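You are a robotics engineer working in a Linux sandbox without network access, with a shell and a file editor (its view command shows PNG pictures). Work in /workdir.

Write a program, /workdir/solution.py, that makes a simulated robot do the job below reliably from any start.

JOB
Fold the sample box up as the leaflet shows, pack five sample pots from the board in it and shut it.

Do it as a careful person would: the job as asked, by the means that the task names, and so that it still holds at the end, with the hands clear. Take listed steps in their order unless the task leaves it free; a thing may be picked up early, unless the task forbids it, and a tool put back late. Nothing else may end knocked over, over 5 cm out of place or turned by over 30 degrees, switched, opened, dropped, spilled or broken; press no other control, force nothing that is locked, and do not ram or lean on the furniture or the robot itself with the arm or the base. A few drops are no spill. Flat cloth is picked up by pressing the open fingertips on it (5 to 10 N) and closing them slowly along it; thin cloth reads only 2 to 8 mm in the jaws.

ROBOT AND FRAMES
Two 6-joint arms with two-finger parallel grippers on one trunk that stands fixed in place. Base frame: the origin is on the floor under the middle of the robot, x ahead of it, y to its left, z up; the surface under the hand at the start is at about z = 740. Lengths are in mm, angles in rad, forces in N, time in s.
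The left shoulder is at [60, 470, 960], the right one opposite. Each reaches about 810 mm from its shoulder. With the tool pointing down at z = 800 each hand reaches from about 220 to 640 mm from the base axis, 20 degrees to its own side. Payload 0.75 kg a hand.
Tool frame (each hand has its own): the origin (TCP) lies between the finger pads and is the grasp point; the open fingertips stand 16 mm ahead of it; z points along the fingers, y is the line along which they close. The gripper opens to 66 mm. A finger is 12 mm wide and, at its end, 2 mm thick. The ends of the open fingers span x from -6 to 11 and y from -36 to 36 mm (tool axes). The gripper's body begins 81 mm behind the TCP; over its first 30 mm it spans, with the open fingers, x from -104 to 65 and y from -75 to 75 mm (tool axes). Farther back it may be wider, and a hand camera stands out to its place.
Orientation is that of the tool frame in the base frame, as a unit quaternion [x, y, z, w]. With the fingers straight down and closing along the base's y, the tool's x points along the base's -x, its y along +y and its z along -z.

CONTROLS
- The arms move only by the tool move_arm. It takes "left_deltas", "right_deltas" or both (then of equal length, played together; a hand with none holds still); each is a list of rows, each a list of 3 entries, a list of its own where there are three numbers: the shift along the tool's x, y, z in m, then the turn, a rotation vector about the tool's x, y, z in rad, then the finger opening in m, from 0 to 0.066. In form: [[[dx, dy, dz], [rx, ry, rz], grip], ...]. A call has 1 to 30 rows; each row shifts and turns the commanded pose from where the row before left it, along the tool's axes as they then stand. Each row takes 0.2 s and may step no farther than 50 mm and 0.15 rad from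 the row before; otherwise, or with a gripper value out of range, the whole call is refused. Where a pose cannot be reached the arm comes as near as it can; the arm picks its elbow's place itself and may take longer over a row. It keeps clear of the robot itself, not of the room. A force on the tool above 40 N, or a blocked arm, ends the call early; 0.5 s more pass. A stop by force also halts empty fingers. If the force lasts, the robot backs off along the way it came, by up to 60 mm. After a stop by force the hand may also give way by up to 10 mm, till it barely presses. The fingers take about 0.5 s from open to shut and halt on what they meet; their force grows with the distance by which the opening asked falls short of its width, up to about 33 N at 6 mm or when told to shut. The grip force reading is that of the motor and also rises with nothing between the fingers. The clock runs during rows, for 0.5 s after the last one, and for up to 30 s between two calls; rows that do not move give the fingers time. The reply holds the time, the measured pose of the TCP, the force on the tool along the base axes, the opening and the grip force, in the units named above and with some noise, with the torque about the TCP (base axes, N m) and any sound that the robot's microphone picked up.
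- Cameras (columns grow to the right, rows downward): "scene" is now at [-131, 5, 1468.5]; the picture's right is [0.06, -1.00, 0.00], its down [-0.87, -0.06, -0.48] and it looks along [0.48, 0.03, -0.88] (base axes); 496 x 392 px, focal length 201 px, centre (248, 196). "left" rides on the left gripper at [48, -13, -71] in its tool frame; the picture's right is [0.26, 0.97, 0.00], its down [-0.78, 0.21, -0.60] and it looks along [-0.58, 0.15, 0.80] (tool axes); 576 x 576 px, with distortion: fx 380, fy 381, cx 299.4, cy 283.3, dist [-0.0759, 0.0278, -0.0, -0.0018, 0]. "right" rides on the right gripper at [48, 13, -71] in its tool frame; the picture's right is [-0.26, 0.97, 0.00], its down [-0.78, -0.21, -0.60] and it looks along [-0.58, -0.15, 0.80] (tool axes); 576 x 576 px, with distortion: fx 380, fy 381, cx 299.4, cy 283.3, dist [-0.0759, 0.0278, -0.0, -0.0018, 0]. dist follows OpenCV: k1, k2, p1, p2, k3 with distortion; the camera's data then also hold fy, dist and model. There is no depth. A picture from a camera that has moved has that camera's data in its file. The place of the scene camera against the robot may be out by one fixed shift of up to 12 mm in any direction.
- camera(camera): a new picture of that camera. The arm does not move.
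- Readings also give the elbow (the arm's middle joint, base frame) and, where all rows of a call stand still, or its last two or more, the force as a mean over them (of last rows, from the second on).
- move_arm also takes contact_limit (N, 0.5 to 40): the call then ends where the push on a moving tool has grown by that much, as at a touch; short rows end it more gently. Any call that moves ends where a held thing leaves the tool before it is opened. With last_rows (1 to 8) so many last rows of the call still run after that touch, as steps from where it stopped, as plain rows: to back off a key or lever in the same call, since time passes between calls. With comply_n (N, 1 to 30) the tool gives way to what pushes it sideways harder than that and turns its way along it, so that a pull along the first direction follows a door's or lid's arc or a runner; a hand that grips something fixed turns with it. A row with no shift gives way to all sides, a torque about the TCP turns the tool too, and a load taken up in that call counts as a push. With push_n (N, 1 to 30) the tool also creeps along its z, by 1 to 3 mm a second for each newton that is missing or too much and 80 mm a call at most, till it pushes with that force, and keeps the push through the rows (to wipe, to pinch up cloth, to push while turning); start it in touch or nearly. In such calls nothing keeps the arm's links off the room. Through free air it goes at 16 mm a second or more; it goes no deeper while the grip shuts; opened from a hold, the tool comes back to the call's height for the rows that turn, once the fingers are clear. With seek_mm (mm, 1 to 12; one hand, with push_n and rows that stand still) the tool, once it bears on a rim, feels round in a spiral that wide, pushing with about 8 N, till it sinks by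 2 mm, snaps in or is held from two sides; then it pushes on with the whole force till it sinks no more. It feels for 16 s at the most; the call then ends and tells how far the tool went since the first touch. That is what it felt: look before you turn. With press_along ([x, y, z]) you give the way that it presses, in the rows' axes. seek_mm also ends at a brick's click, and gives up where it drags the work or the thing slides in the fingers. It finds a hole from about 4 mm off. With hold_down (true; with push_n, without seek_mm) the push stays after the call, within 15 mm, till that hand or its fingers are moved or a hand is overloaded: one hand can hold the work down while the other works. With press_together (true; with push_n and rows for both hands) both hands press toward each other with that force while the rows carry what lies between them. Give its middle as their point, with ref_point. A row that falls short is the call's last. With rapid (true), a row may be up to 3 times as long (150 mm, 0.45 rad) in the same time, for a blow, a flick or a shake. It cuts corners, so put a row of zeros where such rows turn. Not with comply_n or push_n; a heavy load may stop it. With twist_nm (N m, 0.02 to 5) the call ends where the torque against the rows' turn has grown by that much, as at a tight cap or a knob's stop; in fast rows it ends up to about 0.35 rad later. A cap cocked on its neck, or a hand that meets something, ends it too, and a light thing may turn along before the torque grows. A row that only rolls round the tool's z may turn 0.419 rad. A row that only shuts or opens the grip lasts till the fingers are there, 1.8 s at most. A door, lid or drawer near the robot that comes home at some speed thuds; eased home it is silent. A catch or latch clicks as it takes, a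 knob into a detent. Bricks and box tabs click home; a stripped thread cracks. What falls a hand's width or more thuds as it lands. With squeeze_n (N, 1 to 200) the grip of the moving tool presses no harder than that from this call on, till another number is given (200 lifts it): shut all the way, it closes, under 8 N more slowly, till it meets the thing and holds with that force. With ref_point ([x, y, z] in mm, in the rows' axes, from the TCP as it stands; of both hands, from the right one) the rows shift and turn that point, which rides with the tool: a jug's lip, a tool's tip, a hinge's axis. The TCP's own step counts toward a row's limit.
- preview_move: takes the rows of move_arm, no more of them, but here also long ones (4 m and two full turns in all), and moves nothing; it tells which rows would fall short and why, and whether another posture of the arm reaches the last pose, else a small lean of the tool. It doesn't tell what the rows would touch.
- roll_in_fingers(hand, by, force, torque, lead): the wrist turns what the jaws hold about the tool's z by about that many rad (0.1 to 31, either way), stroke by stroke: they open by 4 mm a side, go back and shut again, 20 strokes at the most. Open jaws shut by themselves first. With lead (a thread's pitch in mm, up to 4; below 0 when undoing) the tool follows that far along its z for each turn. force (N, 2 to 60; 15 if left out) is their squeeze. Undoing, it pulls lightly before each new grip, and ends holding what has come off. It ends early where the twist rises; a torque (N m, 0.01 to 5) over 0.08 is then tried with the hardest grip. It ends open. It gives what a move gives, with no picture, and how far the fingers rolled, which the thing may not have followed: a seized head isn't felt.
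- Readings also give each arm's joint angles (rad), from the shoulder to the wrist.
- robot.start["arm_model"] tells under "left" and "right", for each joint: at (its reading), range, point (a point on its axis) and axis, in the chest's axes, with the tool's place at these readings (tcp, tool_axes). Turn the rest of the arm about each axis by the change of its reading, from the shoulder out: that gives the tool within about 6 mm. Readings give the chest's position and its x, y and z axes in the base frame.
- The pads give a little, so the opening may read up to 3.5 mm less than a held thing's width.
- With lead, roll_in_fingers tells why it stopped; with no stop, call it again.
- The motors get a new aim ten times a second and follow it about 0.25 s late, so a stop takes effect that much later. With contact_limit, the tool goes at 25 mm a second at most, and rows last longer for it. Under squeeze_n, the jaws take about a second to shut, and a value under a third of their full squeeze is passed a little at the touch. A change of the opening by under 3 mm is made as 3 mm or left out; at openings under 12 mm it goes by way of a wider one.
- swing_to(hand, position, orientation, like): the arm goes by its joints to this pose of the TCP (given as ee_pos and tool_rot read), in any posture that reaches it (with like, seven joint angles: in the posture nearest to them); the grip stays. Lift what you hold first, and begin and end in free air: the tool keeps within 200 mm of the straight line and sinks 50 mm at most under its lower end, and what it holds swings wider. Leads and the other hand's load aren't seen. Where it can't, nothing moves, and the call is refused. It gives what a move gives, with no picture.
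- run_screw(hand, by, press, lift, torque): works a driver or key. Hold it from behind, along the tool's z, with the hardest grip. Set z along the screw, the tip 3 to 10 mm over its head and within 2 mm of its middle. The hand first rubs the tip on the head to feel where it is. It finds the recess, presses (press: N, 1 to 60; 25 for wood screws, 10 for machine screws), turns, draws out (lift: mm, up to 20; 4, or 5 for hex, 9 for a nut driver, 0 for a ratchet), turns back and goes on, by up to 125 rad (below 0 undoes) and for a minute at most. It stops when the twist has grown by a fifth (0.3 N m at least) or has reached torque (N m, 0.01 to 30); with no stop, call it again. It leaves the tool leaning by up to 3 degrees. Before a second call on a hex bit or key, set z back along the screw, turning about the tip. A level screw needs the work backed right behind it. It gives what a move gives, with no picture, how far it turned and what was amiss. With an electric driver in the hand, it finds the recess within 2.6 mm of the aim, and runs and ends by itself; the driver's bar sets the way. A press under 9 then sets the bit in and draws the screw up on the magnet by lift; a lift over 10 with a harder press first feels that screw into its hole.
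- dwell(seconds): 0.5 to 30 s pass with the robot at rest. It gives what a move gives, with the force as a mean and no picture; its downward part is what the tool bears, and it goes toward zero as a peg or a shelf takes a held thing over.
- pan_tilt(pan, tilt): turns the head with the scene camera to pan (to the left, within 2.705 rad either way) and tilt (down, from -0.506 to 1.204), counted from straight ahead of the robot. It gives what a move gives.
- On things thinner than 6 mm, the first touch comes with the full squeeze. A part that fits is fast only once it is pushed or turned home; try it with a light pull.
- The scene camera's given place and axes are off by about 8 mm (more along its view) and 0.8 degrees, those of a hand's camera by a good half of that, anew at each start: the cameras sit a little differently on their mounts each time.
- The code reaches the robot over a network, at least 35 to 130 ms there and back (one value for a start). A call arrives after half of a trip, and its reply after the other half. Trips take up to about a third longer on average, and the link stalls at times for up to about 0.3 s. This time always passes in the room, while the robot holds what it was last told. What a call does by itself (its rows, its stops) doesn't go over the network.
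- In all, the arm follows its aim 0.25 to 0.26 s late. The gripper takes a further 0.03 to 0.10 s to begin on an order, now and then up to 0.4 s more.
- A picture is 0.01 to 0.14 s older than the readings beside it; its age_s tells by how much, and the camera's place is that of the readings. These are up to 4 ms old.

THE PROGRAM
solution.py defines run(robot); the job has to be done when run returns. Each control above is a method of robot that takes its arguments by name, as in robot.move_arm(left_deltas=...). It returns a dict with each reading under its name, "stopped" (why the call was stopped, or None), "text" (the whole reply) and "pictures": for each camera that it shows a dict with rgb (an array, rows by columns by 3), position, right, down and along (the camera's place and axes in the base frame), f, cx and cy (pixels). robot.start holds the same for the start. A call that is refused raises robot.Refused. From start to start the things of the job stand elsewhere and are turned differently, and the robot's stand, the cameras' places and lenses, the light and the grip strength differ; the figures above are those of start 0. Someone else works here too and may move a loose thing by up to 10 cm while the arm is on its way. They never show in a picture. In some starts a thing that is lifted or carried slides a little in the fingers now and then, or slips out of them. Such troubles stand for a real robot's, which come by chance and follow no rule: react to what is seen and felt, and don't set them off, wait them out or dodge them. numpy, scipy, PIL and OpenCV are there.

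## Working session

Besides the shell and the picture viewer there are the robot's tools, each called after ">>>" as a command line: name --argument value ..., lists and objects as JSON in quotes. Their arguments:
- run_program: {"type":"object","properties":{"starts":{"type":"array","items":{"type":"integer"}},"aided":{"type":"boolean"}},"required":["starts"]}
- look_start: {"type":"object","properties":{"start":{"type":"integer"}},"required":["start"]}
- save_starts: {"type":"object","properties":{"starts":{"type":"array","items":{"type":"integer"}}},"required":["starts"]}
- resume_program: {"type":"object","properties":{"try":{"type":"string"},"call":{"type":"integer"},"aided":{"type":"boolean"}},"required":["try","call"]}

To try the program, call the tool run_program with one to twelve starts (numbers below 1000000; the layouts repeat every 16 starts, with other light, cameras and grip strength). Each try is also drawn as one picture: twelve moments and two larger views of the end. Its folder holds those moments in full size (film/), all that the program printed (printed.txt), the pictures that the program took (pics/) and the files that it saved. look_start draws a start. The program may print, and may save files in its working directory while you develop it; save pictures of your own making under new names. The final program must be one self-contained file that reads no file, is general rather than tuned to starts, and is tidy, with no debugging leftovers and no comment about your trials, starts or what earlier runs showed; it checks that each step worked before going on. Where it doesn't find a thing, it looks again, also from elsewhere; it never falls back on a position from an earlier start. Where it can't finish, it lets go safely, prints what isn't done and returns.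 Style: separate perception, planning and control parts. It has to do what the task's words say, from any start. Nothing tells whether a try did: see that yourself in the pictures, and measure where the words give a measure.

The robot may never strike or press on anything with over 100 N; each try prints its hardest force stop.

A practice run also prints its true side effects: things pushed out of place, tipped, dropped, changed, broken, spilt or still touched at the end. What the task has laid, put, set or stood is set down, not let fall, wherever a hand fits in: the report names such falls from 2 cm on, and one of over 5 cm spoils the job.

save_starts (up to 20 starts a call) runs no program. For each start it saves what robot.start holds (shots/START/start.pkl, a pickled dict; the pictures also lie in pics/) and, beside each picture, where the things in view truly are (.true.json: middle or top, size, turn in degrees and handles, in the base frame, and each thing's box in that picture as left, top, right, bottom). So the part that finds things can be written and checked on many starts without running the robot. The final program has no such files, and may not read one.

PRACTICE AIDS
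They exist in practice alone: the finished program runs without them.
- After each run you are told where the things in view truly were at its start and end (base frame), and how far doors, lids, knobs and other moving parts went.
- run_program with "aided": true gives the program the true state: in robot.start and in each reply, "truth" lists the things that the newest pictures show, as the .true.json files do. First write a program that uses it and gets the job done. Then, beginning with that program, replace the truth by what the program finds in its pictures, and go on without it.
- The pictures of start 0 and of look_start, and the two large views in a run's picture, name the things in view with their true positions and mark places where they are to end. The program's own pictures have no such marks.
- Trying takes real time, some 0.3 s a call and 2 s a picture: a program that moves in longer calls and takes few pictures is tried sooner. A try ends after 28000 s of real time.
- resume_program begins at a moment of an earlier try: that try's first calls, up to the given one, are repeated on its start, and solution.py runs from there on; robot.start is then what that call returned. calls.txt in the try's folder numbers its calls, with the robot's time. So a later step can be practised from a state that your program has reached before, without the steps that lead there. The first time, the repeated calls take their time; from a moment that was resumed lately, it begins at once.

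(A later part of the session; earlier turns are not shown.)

```bash
cd /workdir && cat src/e_job.py
```

```text
# ======================================================================================================================
# The job: looking after the world
# ======================================================================================================================

WELL_SEEN, SEEN, CLEAR_LEAD, FEW_EDGES, MOVED = 0.6, 0.45, 0.25, 60, 15.0


class Astray(Trouble):
    """A thing is not where it was; nothing has been touched."""


class NoPot(Astray):
    """There is no pot where one was seen."""


class Bench:
    """Keeps the picture of the world up to date, and moves the hands about in it."""

    def __init__(self, robot):
        self.rig, self.world, self.false_alarm = Rig(robot), None, False

    def travel(self, hand, joints, grip, laden=False):
        rig = self.rig
        route = plan_travel(hand, rig.joints(hand), joints, max(grip, rig.gap(hand)), self.world,
                            rig.balls(OTHER[hand]), laden)
        if not rig.follow_joints(hand, route, grip, carrying=laden):
            raise Trouble(f'the {hand} arm was stopped on its way: {rig.reading["stopped"]}')

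    def park(self, hand):
        if np.abs(self.rig.joints(hand) - park_joints(hand))[:3].max() > 0.1:
            self.travel(hand, park_joints(hand), self.rig.servo[hand].grip)

    def reach(self, hand, stroke, laden=False):
        """Travels to where a stroke begins."""
        joints = solve_arm(hand, stroke.tcp[0] - self.rig.calibration[hand].shift, stroke.rot[0])
        self.travel(hand, joints, stroke.grip[0], laden)
        self.rig.regain_step(hand)

    def withdraw(self, hand):
        """Wherever a hand is at work, it opens a little and draws back along its fingers."""
        rig = self.rig
        now, gap = rig.pose(hand), rig.gap(hand)
        if now.tip[0, 2] < TABLE_Z + 180 and now.rot[0, 2, 2] < 0:
            gaps = np.minimum(gap + np.array([3, 6, 10, 14, 18]), FULL_GAP)
            opened = replace(now[[0] * 5], gap=gaps, grip=gaps).shifted(vectors(0, 0, [0, 1, 2, 3, 4]))
            away = opened + opened.onward(80 * unit(Z - now.rot[0, :, 2]), 12)
            rig.follow(hand, away[:max(1, np.argmin(np.r_[rig.within_reach(hand, away), False]))])
        rig.regain_step(hand)

    def view(self, hand, points, distance, taken=()):
        rig = self.rig
        joints = plan_view(hand, rig.calibration[hand].seat, points, distance, self.world, rig.balls(OTHER[hand]),
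                           rig.joints(hand), taken)
        if joints is None:
            raise Trouble(f'the {hand} camera cannot be brought over the place')
        self.travel(hand, joints, FULL_GAP)
        return rig.picture(hand)

    def survey(self):
        """Finds all things, and calibrates arms and cameras on the flat blank, which must lie still meanwhile."""
        rig = self.rig
        for hand in HANDS:
            rig.regain_step(hand)
            rig.follow_joints(hand, park_joints(hand)[None], FULL_GAP)
        for pan in (None, None, 0.25, -0.2, 0.0):
            if pan is not None:
                rig.call('pan_tilt', pan=pan, tilt=1.05)
            rig.forget_calibration()
            scene = rig.picture('scene')
            blank = find_blank(scene)
            self.world = blank and find_world(scene, blank.box)
            if self.world and self.calibrate_on(blank, scene):
                scene = rig.picture('scene')
                box, share = fit_box(scene, blank.box, ())
                self.note('survey', share, apart(box, blank.box))
                self.world = find_world(scene, blank.box)
                if self.world and share > SEEN and apart(box, blank.box) < 5:
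                    return
        raise Trouble('the blank and the board are not to be found')

    def calibrate_on(self, blank, scene):
        views = [scene]
        for hand in HANDS:
            taken = []
            for distance in (330, 260, 260, 300):
                view = self.view(hand, blank.box.rim(50), distance, taken)
                if not taken:
                    find_mount(view)
                taken.append(view)
                if match_view(view, blank, self.world.fixtures()) > WELL_SEEN:
                    views.append(view)
                    calibrate(views, blank)
            self.park(hand)
            self.note('views', len(views))
            if sum(view.camera == hand for view in views) < 3:
                return False
        return True

    def sight(self, view, box, reach=0, sweep=0, in_doubt=(), held=()):
        screens = [*self.world.screens(), *held]
        return find_box(view, box, screens, reach, sweep, in_doubt) if reach else fit_box(view, box, screens)

    def look(self, in_doubt=(), guesses=({},)):
        """Finds the box anew, and the angles of the panels in doubt, or else which guess at its angles is the best.

        Gives the last view and the box as seen in it."""
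        def seek(view, reach, sweep):
            found = [self.sight(view, self.world.box.bent(angles), reach, sweep, in_doubt) for angles in guesses]
            return *max(found, key=lambda entry: entry[1]), np.array([share for _, share in found])

        hand = min(HANDS, key=lambda hand: np.linalg.norm(SHOULDER[hand] - self.world.box.frame.origin))
        taken, sights, votes, guesses = [], [], 0, POSTURES if self.world.box.rocked else guesses
        self.park(OTHER[hand])
        while len(sights) < (3 if in_doubt or np.diff(np.sort(np.r_[0, votes]))[-1] < CLEAR_LEAD else 1):
            missed = len(taken) - len(sights)
            if missed > 3:
                raise Trouble('the box is not to be seen as it should be')
            if missed % 2 and not sights:
                self.park(hand)
                box, share, _ = seek(self.rig.picture('scene'), 130 * (missed + 1) / 2, 60 * missed)
                self.world = self.world.at(box.place) if share > SEEN else self.world
            taken.append(self.view(hand, self.world.box.rim(50), 350, taken))
            box, share, shares = seek(taken[-1], 54, 24)
            if share > WELL_SEEN - 0.04 * missed:
                sights.append((taken[-1], box))
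                self.world, votes = self.world.at(box.place), votes + shares
        angles = find_angles(sights, self.world.screens(), in_doubt)
        self.world = self.world.bent({**guesses[np.argmax(votes)], **angles})
        return sights[-1]

    def pots_in_box(self, view):
        frame = self.world.box.frame
        feet = find_pots(view, frame.origin[:2], (100, 100), CARD)
        return [frame.into(foot)[:2] for foot in feet if self.world.in_box(foot)]

    def loose_pots(self, view, middle, reach):
        """The pots outside the box that the view shows near a place, but for those that the box itself would hide."""
        feet = [self.world.foot(x, y) for x, y, _ in find_pots(view, middle, reach, CARD * 2, 0.5)
                if self.world.may_stand(x, y)]
        eye, panels = view.frame().origin, self.world.box.solids().values()
        return [foot for foot in feet if not any(panel.hides(eye, foot + POT_HEIGHT * Z) for panel in panels)]

    def watch_board(self):
        """Finds the loose pots and their board anew, if the scene shows that they have moved."""
        for hand in HANDS:
            self.park(hand)
        scene, known = self.rig.picture('scene'), self.world.pots
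        pots = self.loose_pots(scene, *SEARCHED)[:len(known)]
        if known and len(pots) == len(known) and cdist(pots, known).min(1).max() > MOVED / 2:
            self.world.board = refind_board(scene, self.world.board)
            self.world.pots = [self.world.foot(x, y) for x, y, _ in pots]
            self.note('BOARD', self.world.board, cdist(pots, known).min(1))

    def take_stock(self, false_pots=()):
        """Finds the pots anew: in the box, then in the scene, then with the hands' cameras from all over the table."""
        def add(view, middle, reach):
            for foot in self.loose_pots(view, middle, reach):
                new = all(np.linalg.norm(foot - other) > POT_RADIUS for other in [*self.world.pots, *false_pots])
                if new and len(self.world.pots) + len(self.world.packed) < POT_COUNT:
                    self.world.pots.append(foot)

        packed = self.pots_in_box(self.look()[0])
        self.world = replace(self.world, pots=[], packed=packed)
        for hand in HANDS:
            self.park(hand)
        scene = self.rig.picture('scene')
        self.world.board = refind_board(scene, self.world.board)
        add(scene, *SEARCHED)
        for x, y in [self.world.board[:2], self.world.box.place[:2], *grid((330, 560), (-200, 50, 300, 520))]:
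            if len(self.world.pots) + len(self.world.packed) >= POT_COUNT:
                break
            hand = 'left' if y > 0 else 'right'
            self.park(OTHER[hand])
            add(self.view(hand, vectors(*(grid((-90, 90), (-90, 90)) + (x, y)).T, TABLE_Z), 350), (x, y), (190, 190))
        self.note('stock', len(self.world.pots), len(self.world.packed))


# ======================================================================================================================
# The job: the steps
# ======================================================================================================================

SETTING_TIME, LID_BLOCKED, HARD_PUSH, HELD_UP, LOST_EDGE, LOST_WALL_EDGE = 6.0, 7.5, 18.0, 8.0, 4.8, 7.5
ONE_CARD, DOUBLE_WALL, JAMMED, POT_HELD = (1.0, 6.0), (6.5, 17.0), 22.0, (32.0, 46.0)


class Hands(Bench):
    """Does single steps as they were planned, and feels whether they work."""

    def placed(self, plan):
        frame = self.world.box.frame @ plan.way.frame
        return {name: stroke.placed(frame) for name, stroke in plan.way.strokes.items()}

    def confirm(self, hand, held=()):
        """From where the hand is, and past what it holds, sees that the box is still there, and just where."""
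        view = self.rig.picture(hand)
        if len(Sighting(view, BoxShape(self.world.box), [*self.world.screens(), *held]).visible()) < FEW_EDGES:
            return
        box, share = self.sight(view, self.world.box, held=held)
        if share < WELL_SEEN:
            sought = self.sight(view, self.world.box, 40, 16, held=held)
            box, share = max((box, share), sought, key=lambda found: found[1])
        excused, self.false_alarm = self.false_alarm, False
        if share >= SEEN and apart(box, self.world.box) < 2 * MOVED:
            self.world = self.world.at(box.place)
        elif not excused:
            raise Astray('the box is not where it was')

    def begin(self, plan, first='descend'):
        """Brings the hands to their work, and gives the strokes for where the box is then seen to be."""
        rig, other = self.rig, OTHER[plan.hand]
        self.park(other)
        self.reach(plan.hand, self.placed(plan)[first])
        if plan.hold:
            self.reach(other, plan.hold.shifted(70 * Z))
        self.confirm(plan.hand)
        if plan.hold:
            rig.move(other, plan.hold.shifted(70 * Z).onward(-58 * Z, 20))
            rig.press(other, plan.hold, 20)
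        return self.placed(plan)

    def let_go(self, plan):
        if plan.hold:
            self.rig.move(OTHER[plan.hand], plan.hold + plan.hold.onward(70 * Z, 15))
            self.park(OTHER[plan.hand])

    def expect(self, hand, least, most, complaint):
        self.note(complaint[:14], self.rig.gap(hand))
        if not least <= self.rig.gap(hand) <= most:
            raise Trouble(complaint)

    def level(self, plan, strokes):
        """Seats one fingertip after the other; gives the strokes, turned by as much as the hand was out of level."""
        rig, hand = self.rig, plan.hand
        axis, levelled, bias = (self.world.box.frame @ plan.way.frame).rot[:, 1], strokes, 0.0
        rig.move(hand, strokes['descend'])
        for _ in range(3):
            rig.press(hand, levelled['outer seat'], SEAT_PUSH)
            before, bias = bias, -rig.touch(hand, levelled['inner seat']) / SEAT_LEVER
            self.note('seat', np.degrees(bias))
            levelled = {name: stroke.turned(from_rotvec(bias * axis)) for name, stroke in strokes.items()}
            if abs(np.degrees(bias - before)) < SEAT_ROCK / 2:
                return levelled
        raise Trouble('the fingers do not come to stand level')

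    def pump(self, plan, pinch, rock, ease):
        """Rocks from where the fingers have come to stand; tells by how much they have closed meanwhile."""
        rig, hand, crease = self.rig, plan.hand, self.world.box.frame @ plan.way.frame
        rig.move(hand, pinch, squeeze_n=8)
        gap, inward = rig.gap(hand), crease.rot[:, 0]
        wider = np.clip(gap - pinch.gap[-1], -8, 8)
        slid = inward * ((rig.locate(hand, pinch.widened(wider)) - pinch.tip[-1]) @ inward)
        rig.move(hand, rock.widened(wider).shifted(slid).pushing(rock.force + firming(hand, crease)), squeeze_n=10)
        rig.wait(1.5)
        closed = gap - rig.gap(hand)
        self.note('rock', wider, rig.gap(hand) - gap, crease.into(SHOULDER[hand])[0].round(), rig.force(hand)[2])
        rig.move(hand, ease.widened(wider).shifted(slid))
        return closed

    def prise(self, plan, strokes, angle, slack=LOST_EDGE):
        """Lifts a flap off the table, from the angle that it has. A lift is done again if the edge seems to slip."""
        lifts = sum(name.startswith('pinch') for name in strokes)
        for number in range(np.searchsorted([*FLAP_LIFTS[1:], FLAP_LIFTS[-1] + 14], angle + 3), lifts):
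            for _ in range(1 if number else 3):
                if self.pump(plan, *(strokes[f'{name} {number}'] for name in ('pinch', 'rock', 'ease'))) < slack:
                    break

    def fold_flap(self, plan, step):
        rig, hand = self.rig, plan.hand
        strokes = self.level(plan, self.begin(plan))
        self.prise(plan, strokes, self.world.box.angles[step.panels[0]])
        rig.move(hand, strokes['fork'])
        rig.move(hand, strokes['shut'], squeeze_n=25)
        self.expect(hand, *ONE_CARD, 'the flap is not between the fingers')
        rig.move(hand, strokes['fold'])
        rig.wait(SETTING_TIME)
        self.expect(hand, *ONE_CARD, 'the flap has left the fingers')
        rig.move(hand, strokes['return'])
        if 'crease' in strokes:
            rig.move(hand, strokes['part'])
            rig.press(hand, strokes['anchor'], 18)
            rig.move(hand, strokes['crease'], squeeze_n=25)
            rig.wait(SETTING_TIME)
            self.note('peak')
        rig.move(hand, strokes['leave'])

    def fold_ear(self, plan, step):
        rig, hand = self.rig, plan.hand
        strokes = self.begin(plan)
        angle = self.world.box.angles[step.panels[0]]
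        first = int(np.searchsorted([end - 25 for *_, end in EAR_SWEEPS[:-1]], angle))
        for sweep in range(first, len(EAR_SWEEPS)):
            if sweep == first:
                rig.move(hand, strokes[f'anchor {sweep}'][[0] * 3].shifted(vectors(0, 0, [75, 45, 15])))
< truncated lines 296-342 >
...self.world = self.world.bent({'wall top': 80.0})
        for shears in range(1, 7):
            rig.move(hand, strokes['shear'])
            self.note('sheared', rig.gap(hand))
            rig.move(hand, strokes['regrip'])
            if shears > 2 and rig.clicks > clicks:
                break
        rig.move(hand, strokes['leave'])
        if rig.clicks == clicks:
            raise Trouble('the tabs have not clicked')

    def fold_back(self, plan, step):
        rig, hand = self.rig, plan.hand
        strokes = self.begin(plan)
        if 'lift' in strokes:
            levelled = self.level(plan, strokes)
            self.prise(plan, levelled, self.world.box.angles['lid flap'])
            self.note('prised')
            rig.move(hand, levelled['lift'])
            self.note('lifted')
        else:
            rig.move(hand, strokes['descend'])
        self.bend(hand, strokes)
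        self.let_go(plan)

    def fold_rock(self, plan, step):
        strokes = self.begin(plan)
        self.rig.move(plan.hand, strokes['descend'])
        self.note('entered')
        self.bend(plan.hand, strokes)

    def bend(self, hand, strokes):
        rig = self.rig
        rig.move(hand, strokes['hold'], squeeze_n=25)
        self.expect(hand, *ONE_CARD, 'the flap is not between the fingers')
        rig.move(hand, strokes['rise'])
        rig.wait(SETTING_TIME)
        self.expect(hand, *ONE_CARD, 'the flap has left the fingers')
        rig.move(hand, strokes['sink'])
        self.note('sunk')
        rig.move(hand, strokes['leave'])
        self.note('left')

    def fold_lid(self, plan, step):
        rig, back, front = self.rig, plan.hand, plan.partner.hand
        tucking = self.begin(plan.partner)
        self.reach(back, self.placed(plan)['descend'])
        self.confirm(back)
        sweeping = self.placed(plan)
        rig.move(front, tucking['descend'])
        rig.move(back, sweeping['descend'] + sweeping['sweep'])
        self.note('swept')
        rig.move(front, tucking['around'] + tucking['take'])
        tucked = any(self.tuck(plan, sweeping, tucking, farther) for farther in (0, 5, 8))
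        if tucked:
            rig.wait(SETTING_TIME)
            rig.move(front, tucking['leave'])
            rig.move(back, sweeping['hold'][::-1])
        rig.move(back, sweeping['leave'])
        rig.wait(SETTING_TIME)
        if not tucked:
            raise Trouble('the flap does not go in behind the front wall')

    def tuck(self, plan, sweeping, tucking, farther):
        """Pushes the flap in and the lid down; goes back, and says so, if the flap is felt to land on the wall.

        The hand behind keeps the lid down while the one in front comes out of the box."""
        rig, back, front = self.rig, plan.hand, plan.partner.hand
        rig.move(front, (tucking['push'] + tucking['tuck']).shifted(farther * self.world.box.frame.rot[:, 1]))
        self.note('tuck', rig.force(front) @ self.world.box.frame.rot)
        if rig.force(front)[2] < LID_BLOCKED:
            rig.move(back, sweeping['hold'])
            self.note('held', rig.force(back) @ self.world.box.frame.rot)
            rig.move(front, tucking['slip'] + tucking['press'])
            self.note('press', rig.force(front) @ self.world.box.frame.rot)
            if rig.force(front)[2] < 1.5 * LID_BLOCKED:
                return True
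            rig.move(back, sweeping['hold'][::-1])
        rig.move(front, tucking['slip'][-1] + tucking['take'][[-1] * 4])
        return False

    def slide(self, plan, places):
        """Takes hold of the box and moves it through these places."""
        rig, hand = self.rig, plan.hand
        strokes = self.begin(plan)
        home = self.world.box.frame.inverse()
        rig.move(hand, strokes['descend'])
        if plan.way.touching:
            rig.move(hand, strokes['hold'], squeeze_n=25)
            self.expect(hand, *ONE_CARD, 'the wall is not between the fingers')
            held = strokes['hold'][-1].shifted(2 * Z)
        else:
            rig.press(hand, strokes['hold'], 12)
            held = strokes['hold']
        path = [held.placed(on_table(place) @ home) for place in places[1:]]
        path = sum(path[1:], path[0])
        if not plan.way.touching:
            path = path.pushing(6 * unit(np.diff(path.tip, axis=0, prepend=held.tip)) - 12 * Z)
        self.world = self.world.at(places[len(places) // 2])
        rig.move(hand, path)
        self.world = self.world.at(places[-1])
        rig.move(hand, self.placed(plan)['leave'])

    def spot_pot(self, hand, foot):
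        """Where the pot truly stands that is expected at this foot, or None."""
        seen = find_pots(self.rig.picture(hand), foot[:2], (24, 24), foot[2] - TABLE_Z)
        return seen[0] if seen else None

    def lower(self, hand, pose, height, **options):
        """Comes straight down to a pose from this height, slowly at the end; tells whether the hand got there."""
        way = pose.shifted(height * Z).onward((10 - height) * Z, 18) + pose.shifted(10 * Z).onward(-10 * Z, 3.5)
        arrived = self.rig.follow(hand, way, **options)
        self.note('lowered', self.rig.locate(hand, pose) - pose.tip[-1], self.rig.force(hand)[2])
        return arrived and self.rig.locate(hand, pose)[2] < pose.tip[-1, 2] + HELD_UP

    def pick(self, plan):
        """Looks for the pot from above and again from close by, and takes it; gives the place where it stood."""
        rig, hand = self.rig, plan.hand
        self.park(OTHER[hand])
        self.reach(hand, plan.pick.shifted(plan.start + HOVER * Z))
        foot = self.spot_pot(hand, plan.start)
        if foot is None:
            raise NoPot('a pot is not where it was')
        self.note('pot', foot - plan.start)
        pick = plan.pick.shifted(foot)
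        rig.move(hand, pick.shifted(HOVER * Z).onward((NEAR - HOVER) * Z, 20))
        again = self.spot_pot(hand, foot)
        self.note('again', *([] if again is None else [again - foot]))
        if again is None or np.linalg.norm(again - foot) > MOVED / 2:
            raise Astray('a pot has moved')
        if not self.lower(hand, pick, NEAR):
            raise Trouble('the fingers have come down on something')
        self.world = self.world.without(plan.start)
        rig.move(hand, pick.shut()[[0] * 5], squeeze_n=15)
        self.expect(hand, *POT_HELD, 'the pot is not between the fingers')
        return foot

    def release(self, hand, pose):
        self.rig.move(hand, pose[[0] * 3] + pose.onward(HOVER * Z, 20))

    def put_back(self, hand, home):
        self.rig.wait(1)
        if self.rig.gap(hand) > POT_HELD[0]:
            self.reach(hand, home.shut().shifted(HOVER * Z), laden=True)
            self.lower(hand, home.shut().shifted(-2 * Z), HOVER, carrying=True)
            self.release(hand, home)

    def carry(self, plan):
        """A pot that cannot be taken to its goal is put back."""
        rig, hand, box, held = self.rig, plan.hand, self.world.box, plan.place.shut()
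        home, goal = plan.pick.shifted(self.pick(plan)), plan.goal
        try:
            rig.move(hand, home.shut().onward(HOVER * Z, 16), carrying=True)
            self.reach(hand, held.shifted(goal + HOVER * Z), laden=True)
            if self.world.in_box(goal):
                self.confirm(hand, [pot_solid(goal + HOVER * Z, 4)])
                goal = self.world.box.frame.out(box.frame.into(goal))
            self.expect(hand, *POT_HELD, 'the pot has slipped')
            if not self.lower(hand, held.shifted(goal - 2 * Z), HOVER, carrying=True):
                rig.move(hand, held.shifted(goal + HOVER * Z))
                raise Trouble('the pot has come down on something')
        except Trouble:
            self.put_back(hand, home)
            raise
        self.release(hand, plan.place.shifted(goal))
        foot = self.spot_pot(hand, goal)
        if foot is None:
            raise Trouble('the pot does not stand where it was put')
        self.note('stands', foot - goal)
        if self.world.in_box(foot):
            self.world.packed.append(self.world.box.frame.into(foot)[:2])
        else:
            self.world.pots.append(foot)


# ======================================================================================================================
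# The job: order, checks and second tries
# ======================================================================================================================

MOST_TROUBLES = 25


class Job(Hands):
    def __init__(self, robot):
        super().__init__(robot)
        self.done, self.spent, self.snags, self.troubles = set(), [], [], 0

    def work(self):
        self.survey()
        self.fold(FOLDING, PACKING + CLOSING)
        self.pack()
        self.fold(CLOSING)

    def left_undone(self):
        return [step.name for step in sum(FOLDING + PACKING + CLOSING, []) if step.name not in self.done]

    def agenda(self, groups):
        left = [[step for step in group if step.name not in self.done] for group in groups]
        return [group for group in left if group]

    def fold(self, groups, later=()):
        """Works through groups of steps; those of one group may come in any order.

        A lid that seems shut after some trouble is pressed home once more."""
        while self.agenda(groups):
            plan = step = None
            try:
                self.done -= {needed.name for due in self.agenda(groups)[0] for needed in due.needs
                              if not needed.holds(self.world.box)}
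                plan, step = self.next_step(self.agenda([*groups, *later]))
                before = self.world.box
                self.mark_before(plan, step)
                getattr(self, 'fold_' + step.method(before))(plan, step)
                self.check(step)
            except Trouble as trouble:
                if plan is None or isinstance(trouble, Astray):
                    self.recover(trouble)
                    continue
                self.spent.append(plan.way)
                self.recover(trouble, step.doubts(), step.guesses())
                if not step.holds(self.world.box) or (step.kind == 'lid' and not step.holds(before)):
                    continue
            self.done.add(step.name)
            self.mark(step.name)

    def check(self, step):
        """Sees that the panels have stayed where the step has taken them. A lid that is shut hides the pots."""
        before, self.world = self.world.box, self.world.bent(step.result)
        view, seen = self.look(guesses=({},) if step.kind == 'lid' else step.guesses())
        if step.kind == 'back':
            self.world = self.world.bent({'back wall': seen.angles['back wall']})
        if step.kind == 'lid':
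            seen = seen.bent({'lid': 0.0} if len(self.pots_in_box(view)) > 1
                             else find_angles([(view, seen)], (), {'lid': 112}))
        self.note('seen', *[seen.angles[name] for name in step.panels])
        if not step.holds(seen) or apart(seen, before) > 2 * MOVED:
            raise Trouble(f'the {step.name} may not have stayed')

    def pack(self):
        """Packs the pots, where the lid is to be shut if the box can be taken there, and counts them."""
        false_pots, placed = [], False
        while 'pots' not in self.done:
            plan = None
            try:
                self.take_stock(false_pots)
                if len(self.world.packed) >= POT_COUNT:
                    self.done.add('pots')
                elif not placed:
                    placed = True
                    self.move_box(PACKING + CLOSING)
                self.mark('before pots')
                while len(self.world.packed) < POT_COUNT:
                    plan = plan_packing(self.world)
                    if plan is None:
                        false_pots, placed = [], False
                        raise Trouble('no pot is in sight and in reach')
                    self.carry(plan)
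            except Trouble as trouble:
                if isinstance(trouble, NoPot):
                    false_pots = false_pots[-1:] + [plan.start]
                self.recover(trouble)
        self.mark('pots')

    def recover(self, trouble, in_doubt=(), guesses=({},)):
        """Takes the hands away and finds the box anew; gives up when there has been too much trouble."""
        while True:
            self.note('TROUBLE', str(trouble))
            self.troubles += 1
            if self.troubles > MOST_TROUBLES:
                raise trouble
            try:
                for hand in HANDS:
                    self.withdraw(hand)
                before = self.world.box
                self.look(in_doubt, guesses)
                self.false_alarm = isinstance(trouble, Astray) and apart(before, self.world.box) < MOVED / 2
                self.note('found', *[self.world.box.angles[name] for name in [*in_doubt, *guesses[0]]])
                return
            except Trouble as more:
                trouble = more

    def fresh_plan(self, ways):
        """A way that has failed is taken again only if no other will do."""
        fresh = [way for way in ways if way not in self.spent]
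        return choose(fresh or ways, self.world, AMPLE - 5) or choose(ways, self.world)

    def next_step(self, agenda):
        """A plan for one of the steps that are due, after moving the box if that makes room for it."""
        for least in (GOOD_ROOM, -np.inf):
            plans = [(self.fresh_plan(step.ways(self.world.box)), step) for step in agenda[0]]
            plans = [(plan, step) for plan, step in plans if plan and plan.merit >= least]
            if plans:
                return max(plans, key=lambda entry: entry[0].merit)
            self.move_box(agenda)
        raise Trouble(f'the {agenda[0][0].name} cannot be reached')

    def move_box(self, agenda):
        self.watch_board()
        path = plan_station(self.world, agenda, self.snags)
        self.note('station', *([] if path is None else [path[-1]]))
        while path is not None and len(path) > 1:
            plan, part = plan_slide(self.world, path, self.spent)
            if not plan:
                return
            self.spent.append(plan.way)
            self.slide(plan, part)
            self.spent.pop()
            self.look()
            if apart(self.world.box, self.world.box.at(part[-1])) > 3 * MOVED:
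                self.snags.append(part[np.argmin(place_gaps(part, self.world.box.place)):][:4][-1])
                raise Trouble('the box has not followed the hand')
            path = path[len(part) - 1:]

    def stand_clear(self):
        for move, hand in itertools.product((self.withdraw, self.park), HANDS) if self.world else ():
            with contextlib.suppress(Trouble):
                move(hand)


def run(robot):
    job = Job(robot)
    try:
        job.work()
    except Trouble as trouble:
        print(f'Giving up: {trouble}. Not done: {", ".join(job.left_undone())}.')
    finally:
        job.stand_clear()
```

```bash
cd /workdir && ./mk.sh dev/full.py && cat dev/full.py && grep -n "def ear_ways" -A45 src/c_plan.py && sed -n 294,345p src/e_job.py
```

```text
MOST_TROUBLES=12
def run(robot):
    j=Dev(robot);t=time.time()
    try: j.work();j.stand_clear()
    except Exception: fail()
    finally:
        builtins.print(len(j.done),'done',j.troubles,'troubles',j.left_undone()[:1],f'{time.time()-t:.0f}s');j.save()
270:def ear_ways(name, again):
271-    """One finger stands inside the ear, and the other comes round it from outside and takes the ear along.
272-
273-    The first sweep keeps the finger flat on the ear, so that it cannot push the side wall over and jam the ear.
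274-    A back ear has to be well in, or it would wedge the back wall. One that has sprung back too far is taken farther."""
275-    peak = EAR_SWEEPS[-1][-1] + 4 * ('back' in name) + 8 * again
276-    ear, side = PANELS[name], PANELS[PANELS[name].parent]
277-    outward, onward = -side.frame.rot[:, 0], -ear.frame.rot[:, 0]
278-    corner, push = vectors(side.crease[0], ear.crease[1], CARD), -16 * Z
279-
280-    def beside_ear(radius, angle, clear):
281-        radius, angle, clear = (np.reshape(value, (-1, 1)) for value in (radius, angle, clear))
282-        return (corner + radius * (cosd(angle) * onward - sind(angle) * outward)
283-                + clear * (sind(angle) * onward + cosd(angle) * outward))
284-
285-    def sweeping(radius, least, start, end, flip):
286-        angles = np.r_[[start] * 3, ramp(start, end, 7)]
287-        anchor = beside_ear(radius, end, -CARD / 2)[0]
288-        outer = beside_ear(np.maximum(radius * cosd(end - angles), least), angles,
289-                           np.r_[28, 20, 13, np.linspace(7, 0, len(angles) - 3)])
290-        x, y, _ = (anchor - outer).T
291-        gaps = np.minimum(np.hypot(x, y), FULL_GAP)
292-        rots = hand_rot(np.degrees(np.arctan2(y, x)), np.interp(gaps, [5, 40], [0, 4]), 0, flip)
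293-        return Stroke.of_tip(anchor, rots, gaps, flip)
294-
295-    ways = []
296-    for flip in (1, -1):
297-        sweeps = [sweeping(*sweep, flip) for sweep in [*EAR_SWEEPS[:-1], (*EAR_SWEEPS[-1][:-1], peak)]]
298-        strokes = {'descend': sweeps[0][[0] * 3].shifted(vectors(0, 0, [75, 45, 15]))}
299-        for number, (sweep, onward_sweep) in enumerate(zip(sweeps, sweeps[1:] + [None])):
300-            back = sweep[[-1, -1, -2, -3, -4, -5, -6, -8, -10, 1, 0, 0]].pushing(LIGHT_PUSH)
301-            if onward_sweep:
302-                ends = sweep[0] + onward_sweep[0]
303-                rots = Slerp([0, 4], Rotation.from_matrix(ends.rot))(range(5)).as_matrix()
304-                above = Stroke.of_tip(np.linspace(*ends.tip, 5) + 10 * Z, rots, FULL_GAP, flip)
305-            else:
306-                above = back.onward(70 * Z, 18).pushing(0)
307-            strokes.update({f'anchor {number}': sweep[0], f'return {number}': back + above,
308-                            f'sweep {number}': (sweep + sweep[[-1] * 2].shut()).pushing(push)})
309-        ways.append(Way(strokes, (name, ear.parent), tuple({name: angle} for angle in (0, 60, peak))))
310-    return tuple(ways)
311-
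312-
313-EAR_SWEEPS = ((47, 26, 0, 56), (40, 30, 26, 110), (50, 30, 58, 147))
314-FRONT = ('front wall', 'wall top', 'inner wall', 'left front ear', 'right front ear')
315-SIDES = ('left side', 'right side')
            if sweep == first:
                rig.move(hand, strokes[f'anchor {sweep}'][[0] * 3].shifted(vectors(0, 0, [75, 45, 15])))
            rig.press(hand, strokes[f'anchor {sweep}'], 16)
            rig.move(hand, strokes[f'sweep {sweep}'], squeeze_n=20)
            rig.wait(SETTING_TIME / (len(EAR_SWEEPS) - sweep))
            self.expect(hand, ONE_CARD[0], JAMMED, 'the ear has not come along')
            back, excess = strokes[f'return {sweep}'], np.clip(rig.force(hand)[2] - HARD_PUSH, 0, 10)
            self.note('excess', rig.force(hand)[2])
            rig.move(hand, back.pushing(back.force + excess * Z))

    def fold_wall(self, plan, step):
        rig, hand = self.rig, plan.hand
        strokes = self.begin(plan)
        rig.move(hand, strokes['descend'] + strokes['hold'], squeeze_n=25)
        self.expect(hand, *ONE_CARD, 'the wall is not between the fingers')
        rig.move(hand, strokes['leave'])

    def fold_front(self, plan, step):
        """Goes on from where the three panels of the front wall stand."""
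        rig, hand = self.rig, plan.hand
        wall, top, inner = (self.world.box.angles[name] for name in FRONT[:3])
        flat = wall < 25 and top == 0
        strokes = self.begin(plan, 'descend' if flat else 'enter')
        if flat:
            strokes = self.level(plan, strokes)
            self.prise(plan, strokes, inner, LOST_WALL_EDGE)
            rig.move(hand, strokes['stand bent' if inner > 15 else 'stand'])
            rig.wait(SETTING_TIME / 2)
            self.note('stood')
        rig.move(hand, strokes['sink' if flat else 'enter'])
        if top == 0:
            rig.move(hand, strokes['clamp'], squeeze_n=200)
            self.expect(hand, *ONE_CARD, 'the inner wall is not between the fingers')
            rig.move(hand, strokes['twist'])
            rig.wait(SETTING_TIME)
            self.expect(hand, ONE_CARD[0], DOUBLE_WALL[0], 'the inner wall has left the fingers')
            self.world = self.world.bent({'wall top': rest_angle(90)})
            rig.move(hand, strokes['part'])
        self.roll_over(hand, strokes)
        self.let_go(plan)

    def roll_over(self, hand, strokes):
        """Takes the inner wall down over the ears, and works it lower till its tabs click."""
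        rig, clicks = self.rig, self.rig.clicks
        rig.move(hand, strokes['rear'] + strokes['roll'], squeeze_n=200)
        self.note('rolled')
        rig.move(hand, strokes['squeeze'])
        self.expect(hand, *DOUBLE_WALL, 'the inner wall has not come down')
        self.world = self.world.bent({'wall top': 80.0})
        for shears in range(1, 7):
            rig.move(hand, strokes['shear'])
            self.note('sheared', rig.gap(hand))
```

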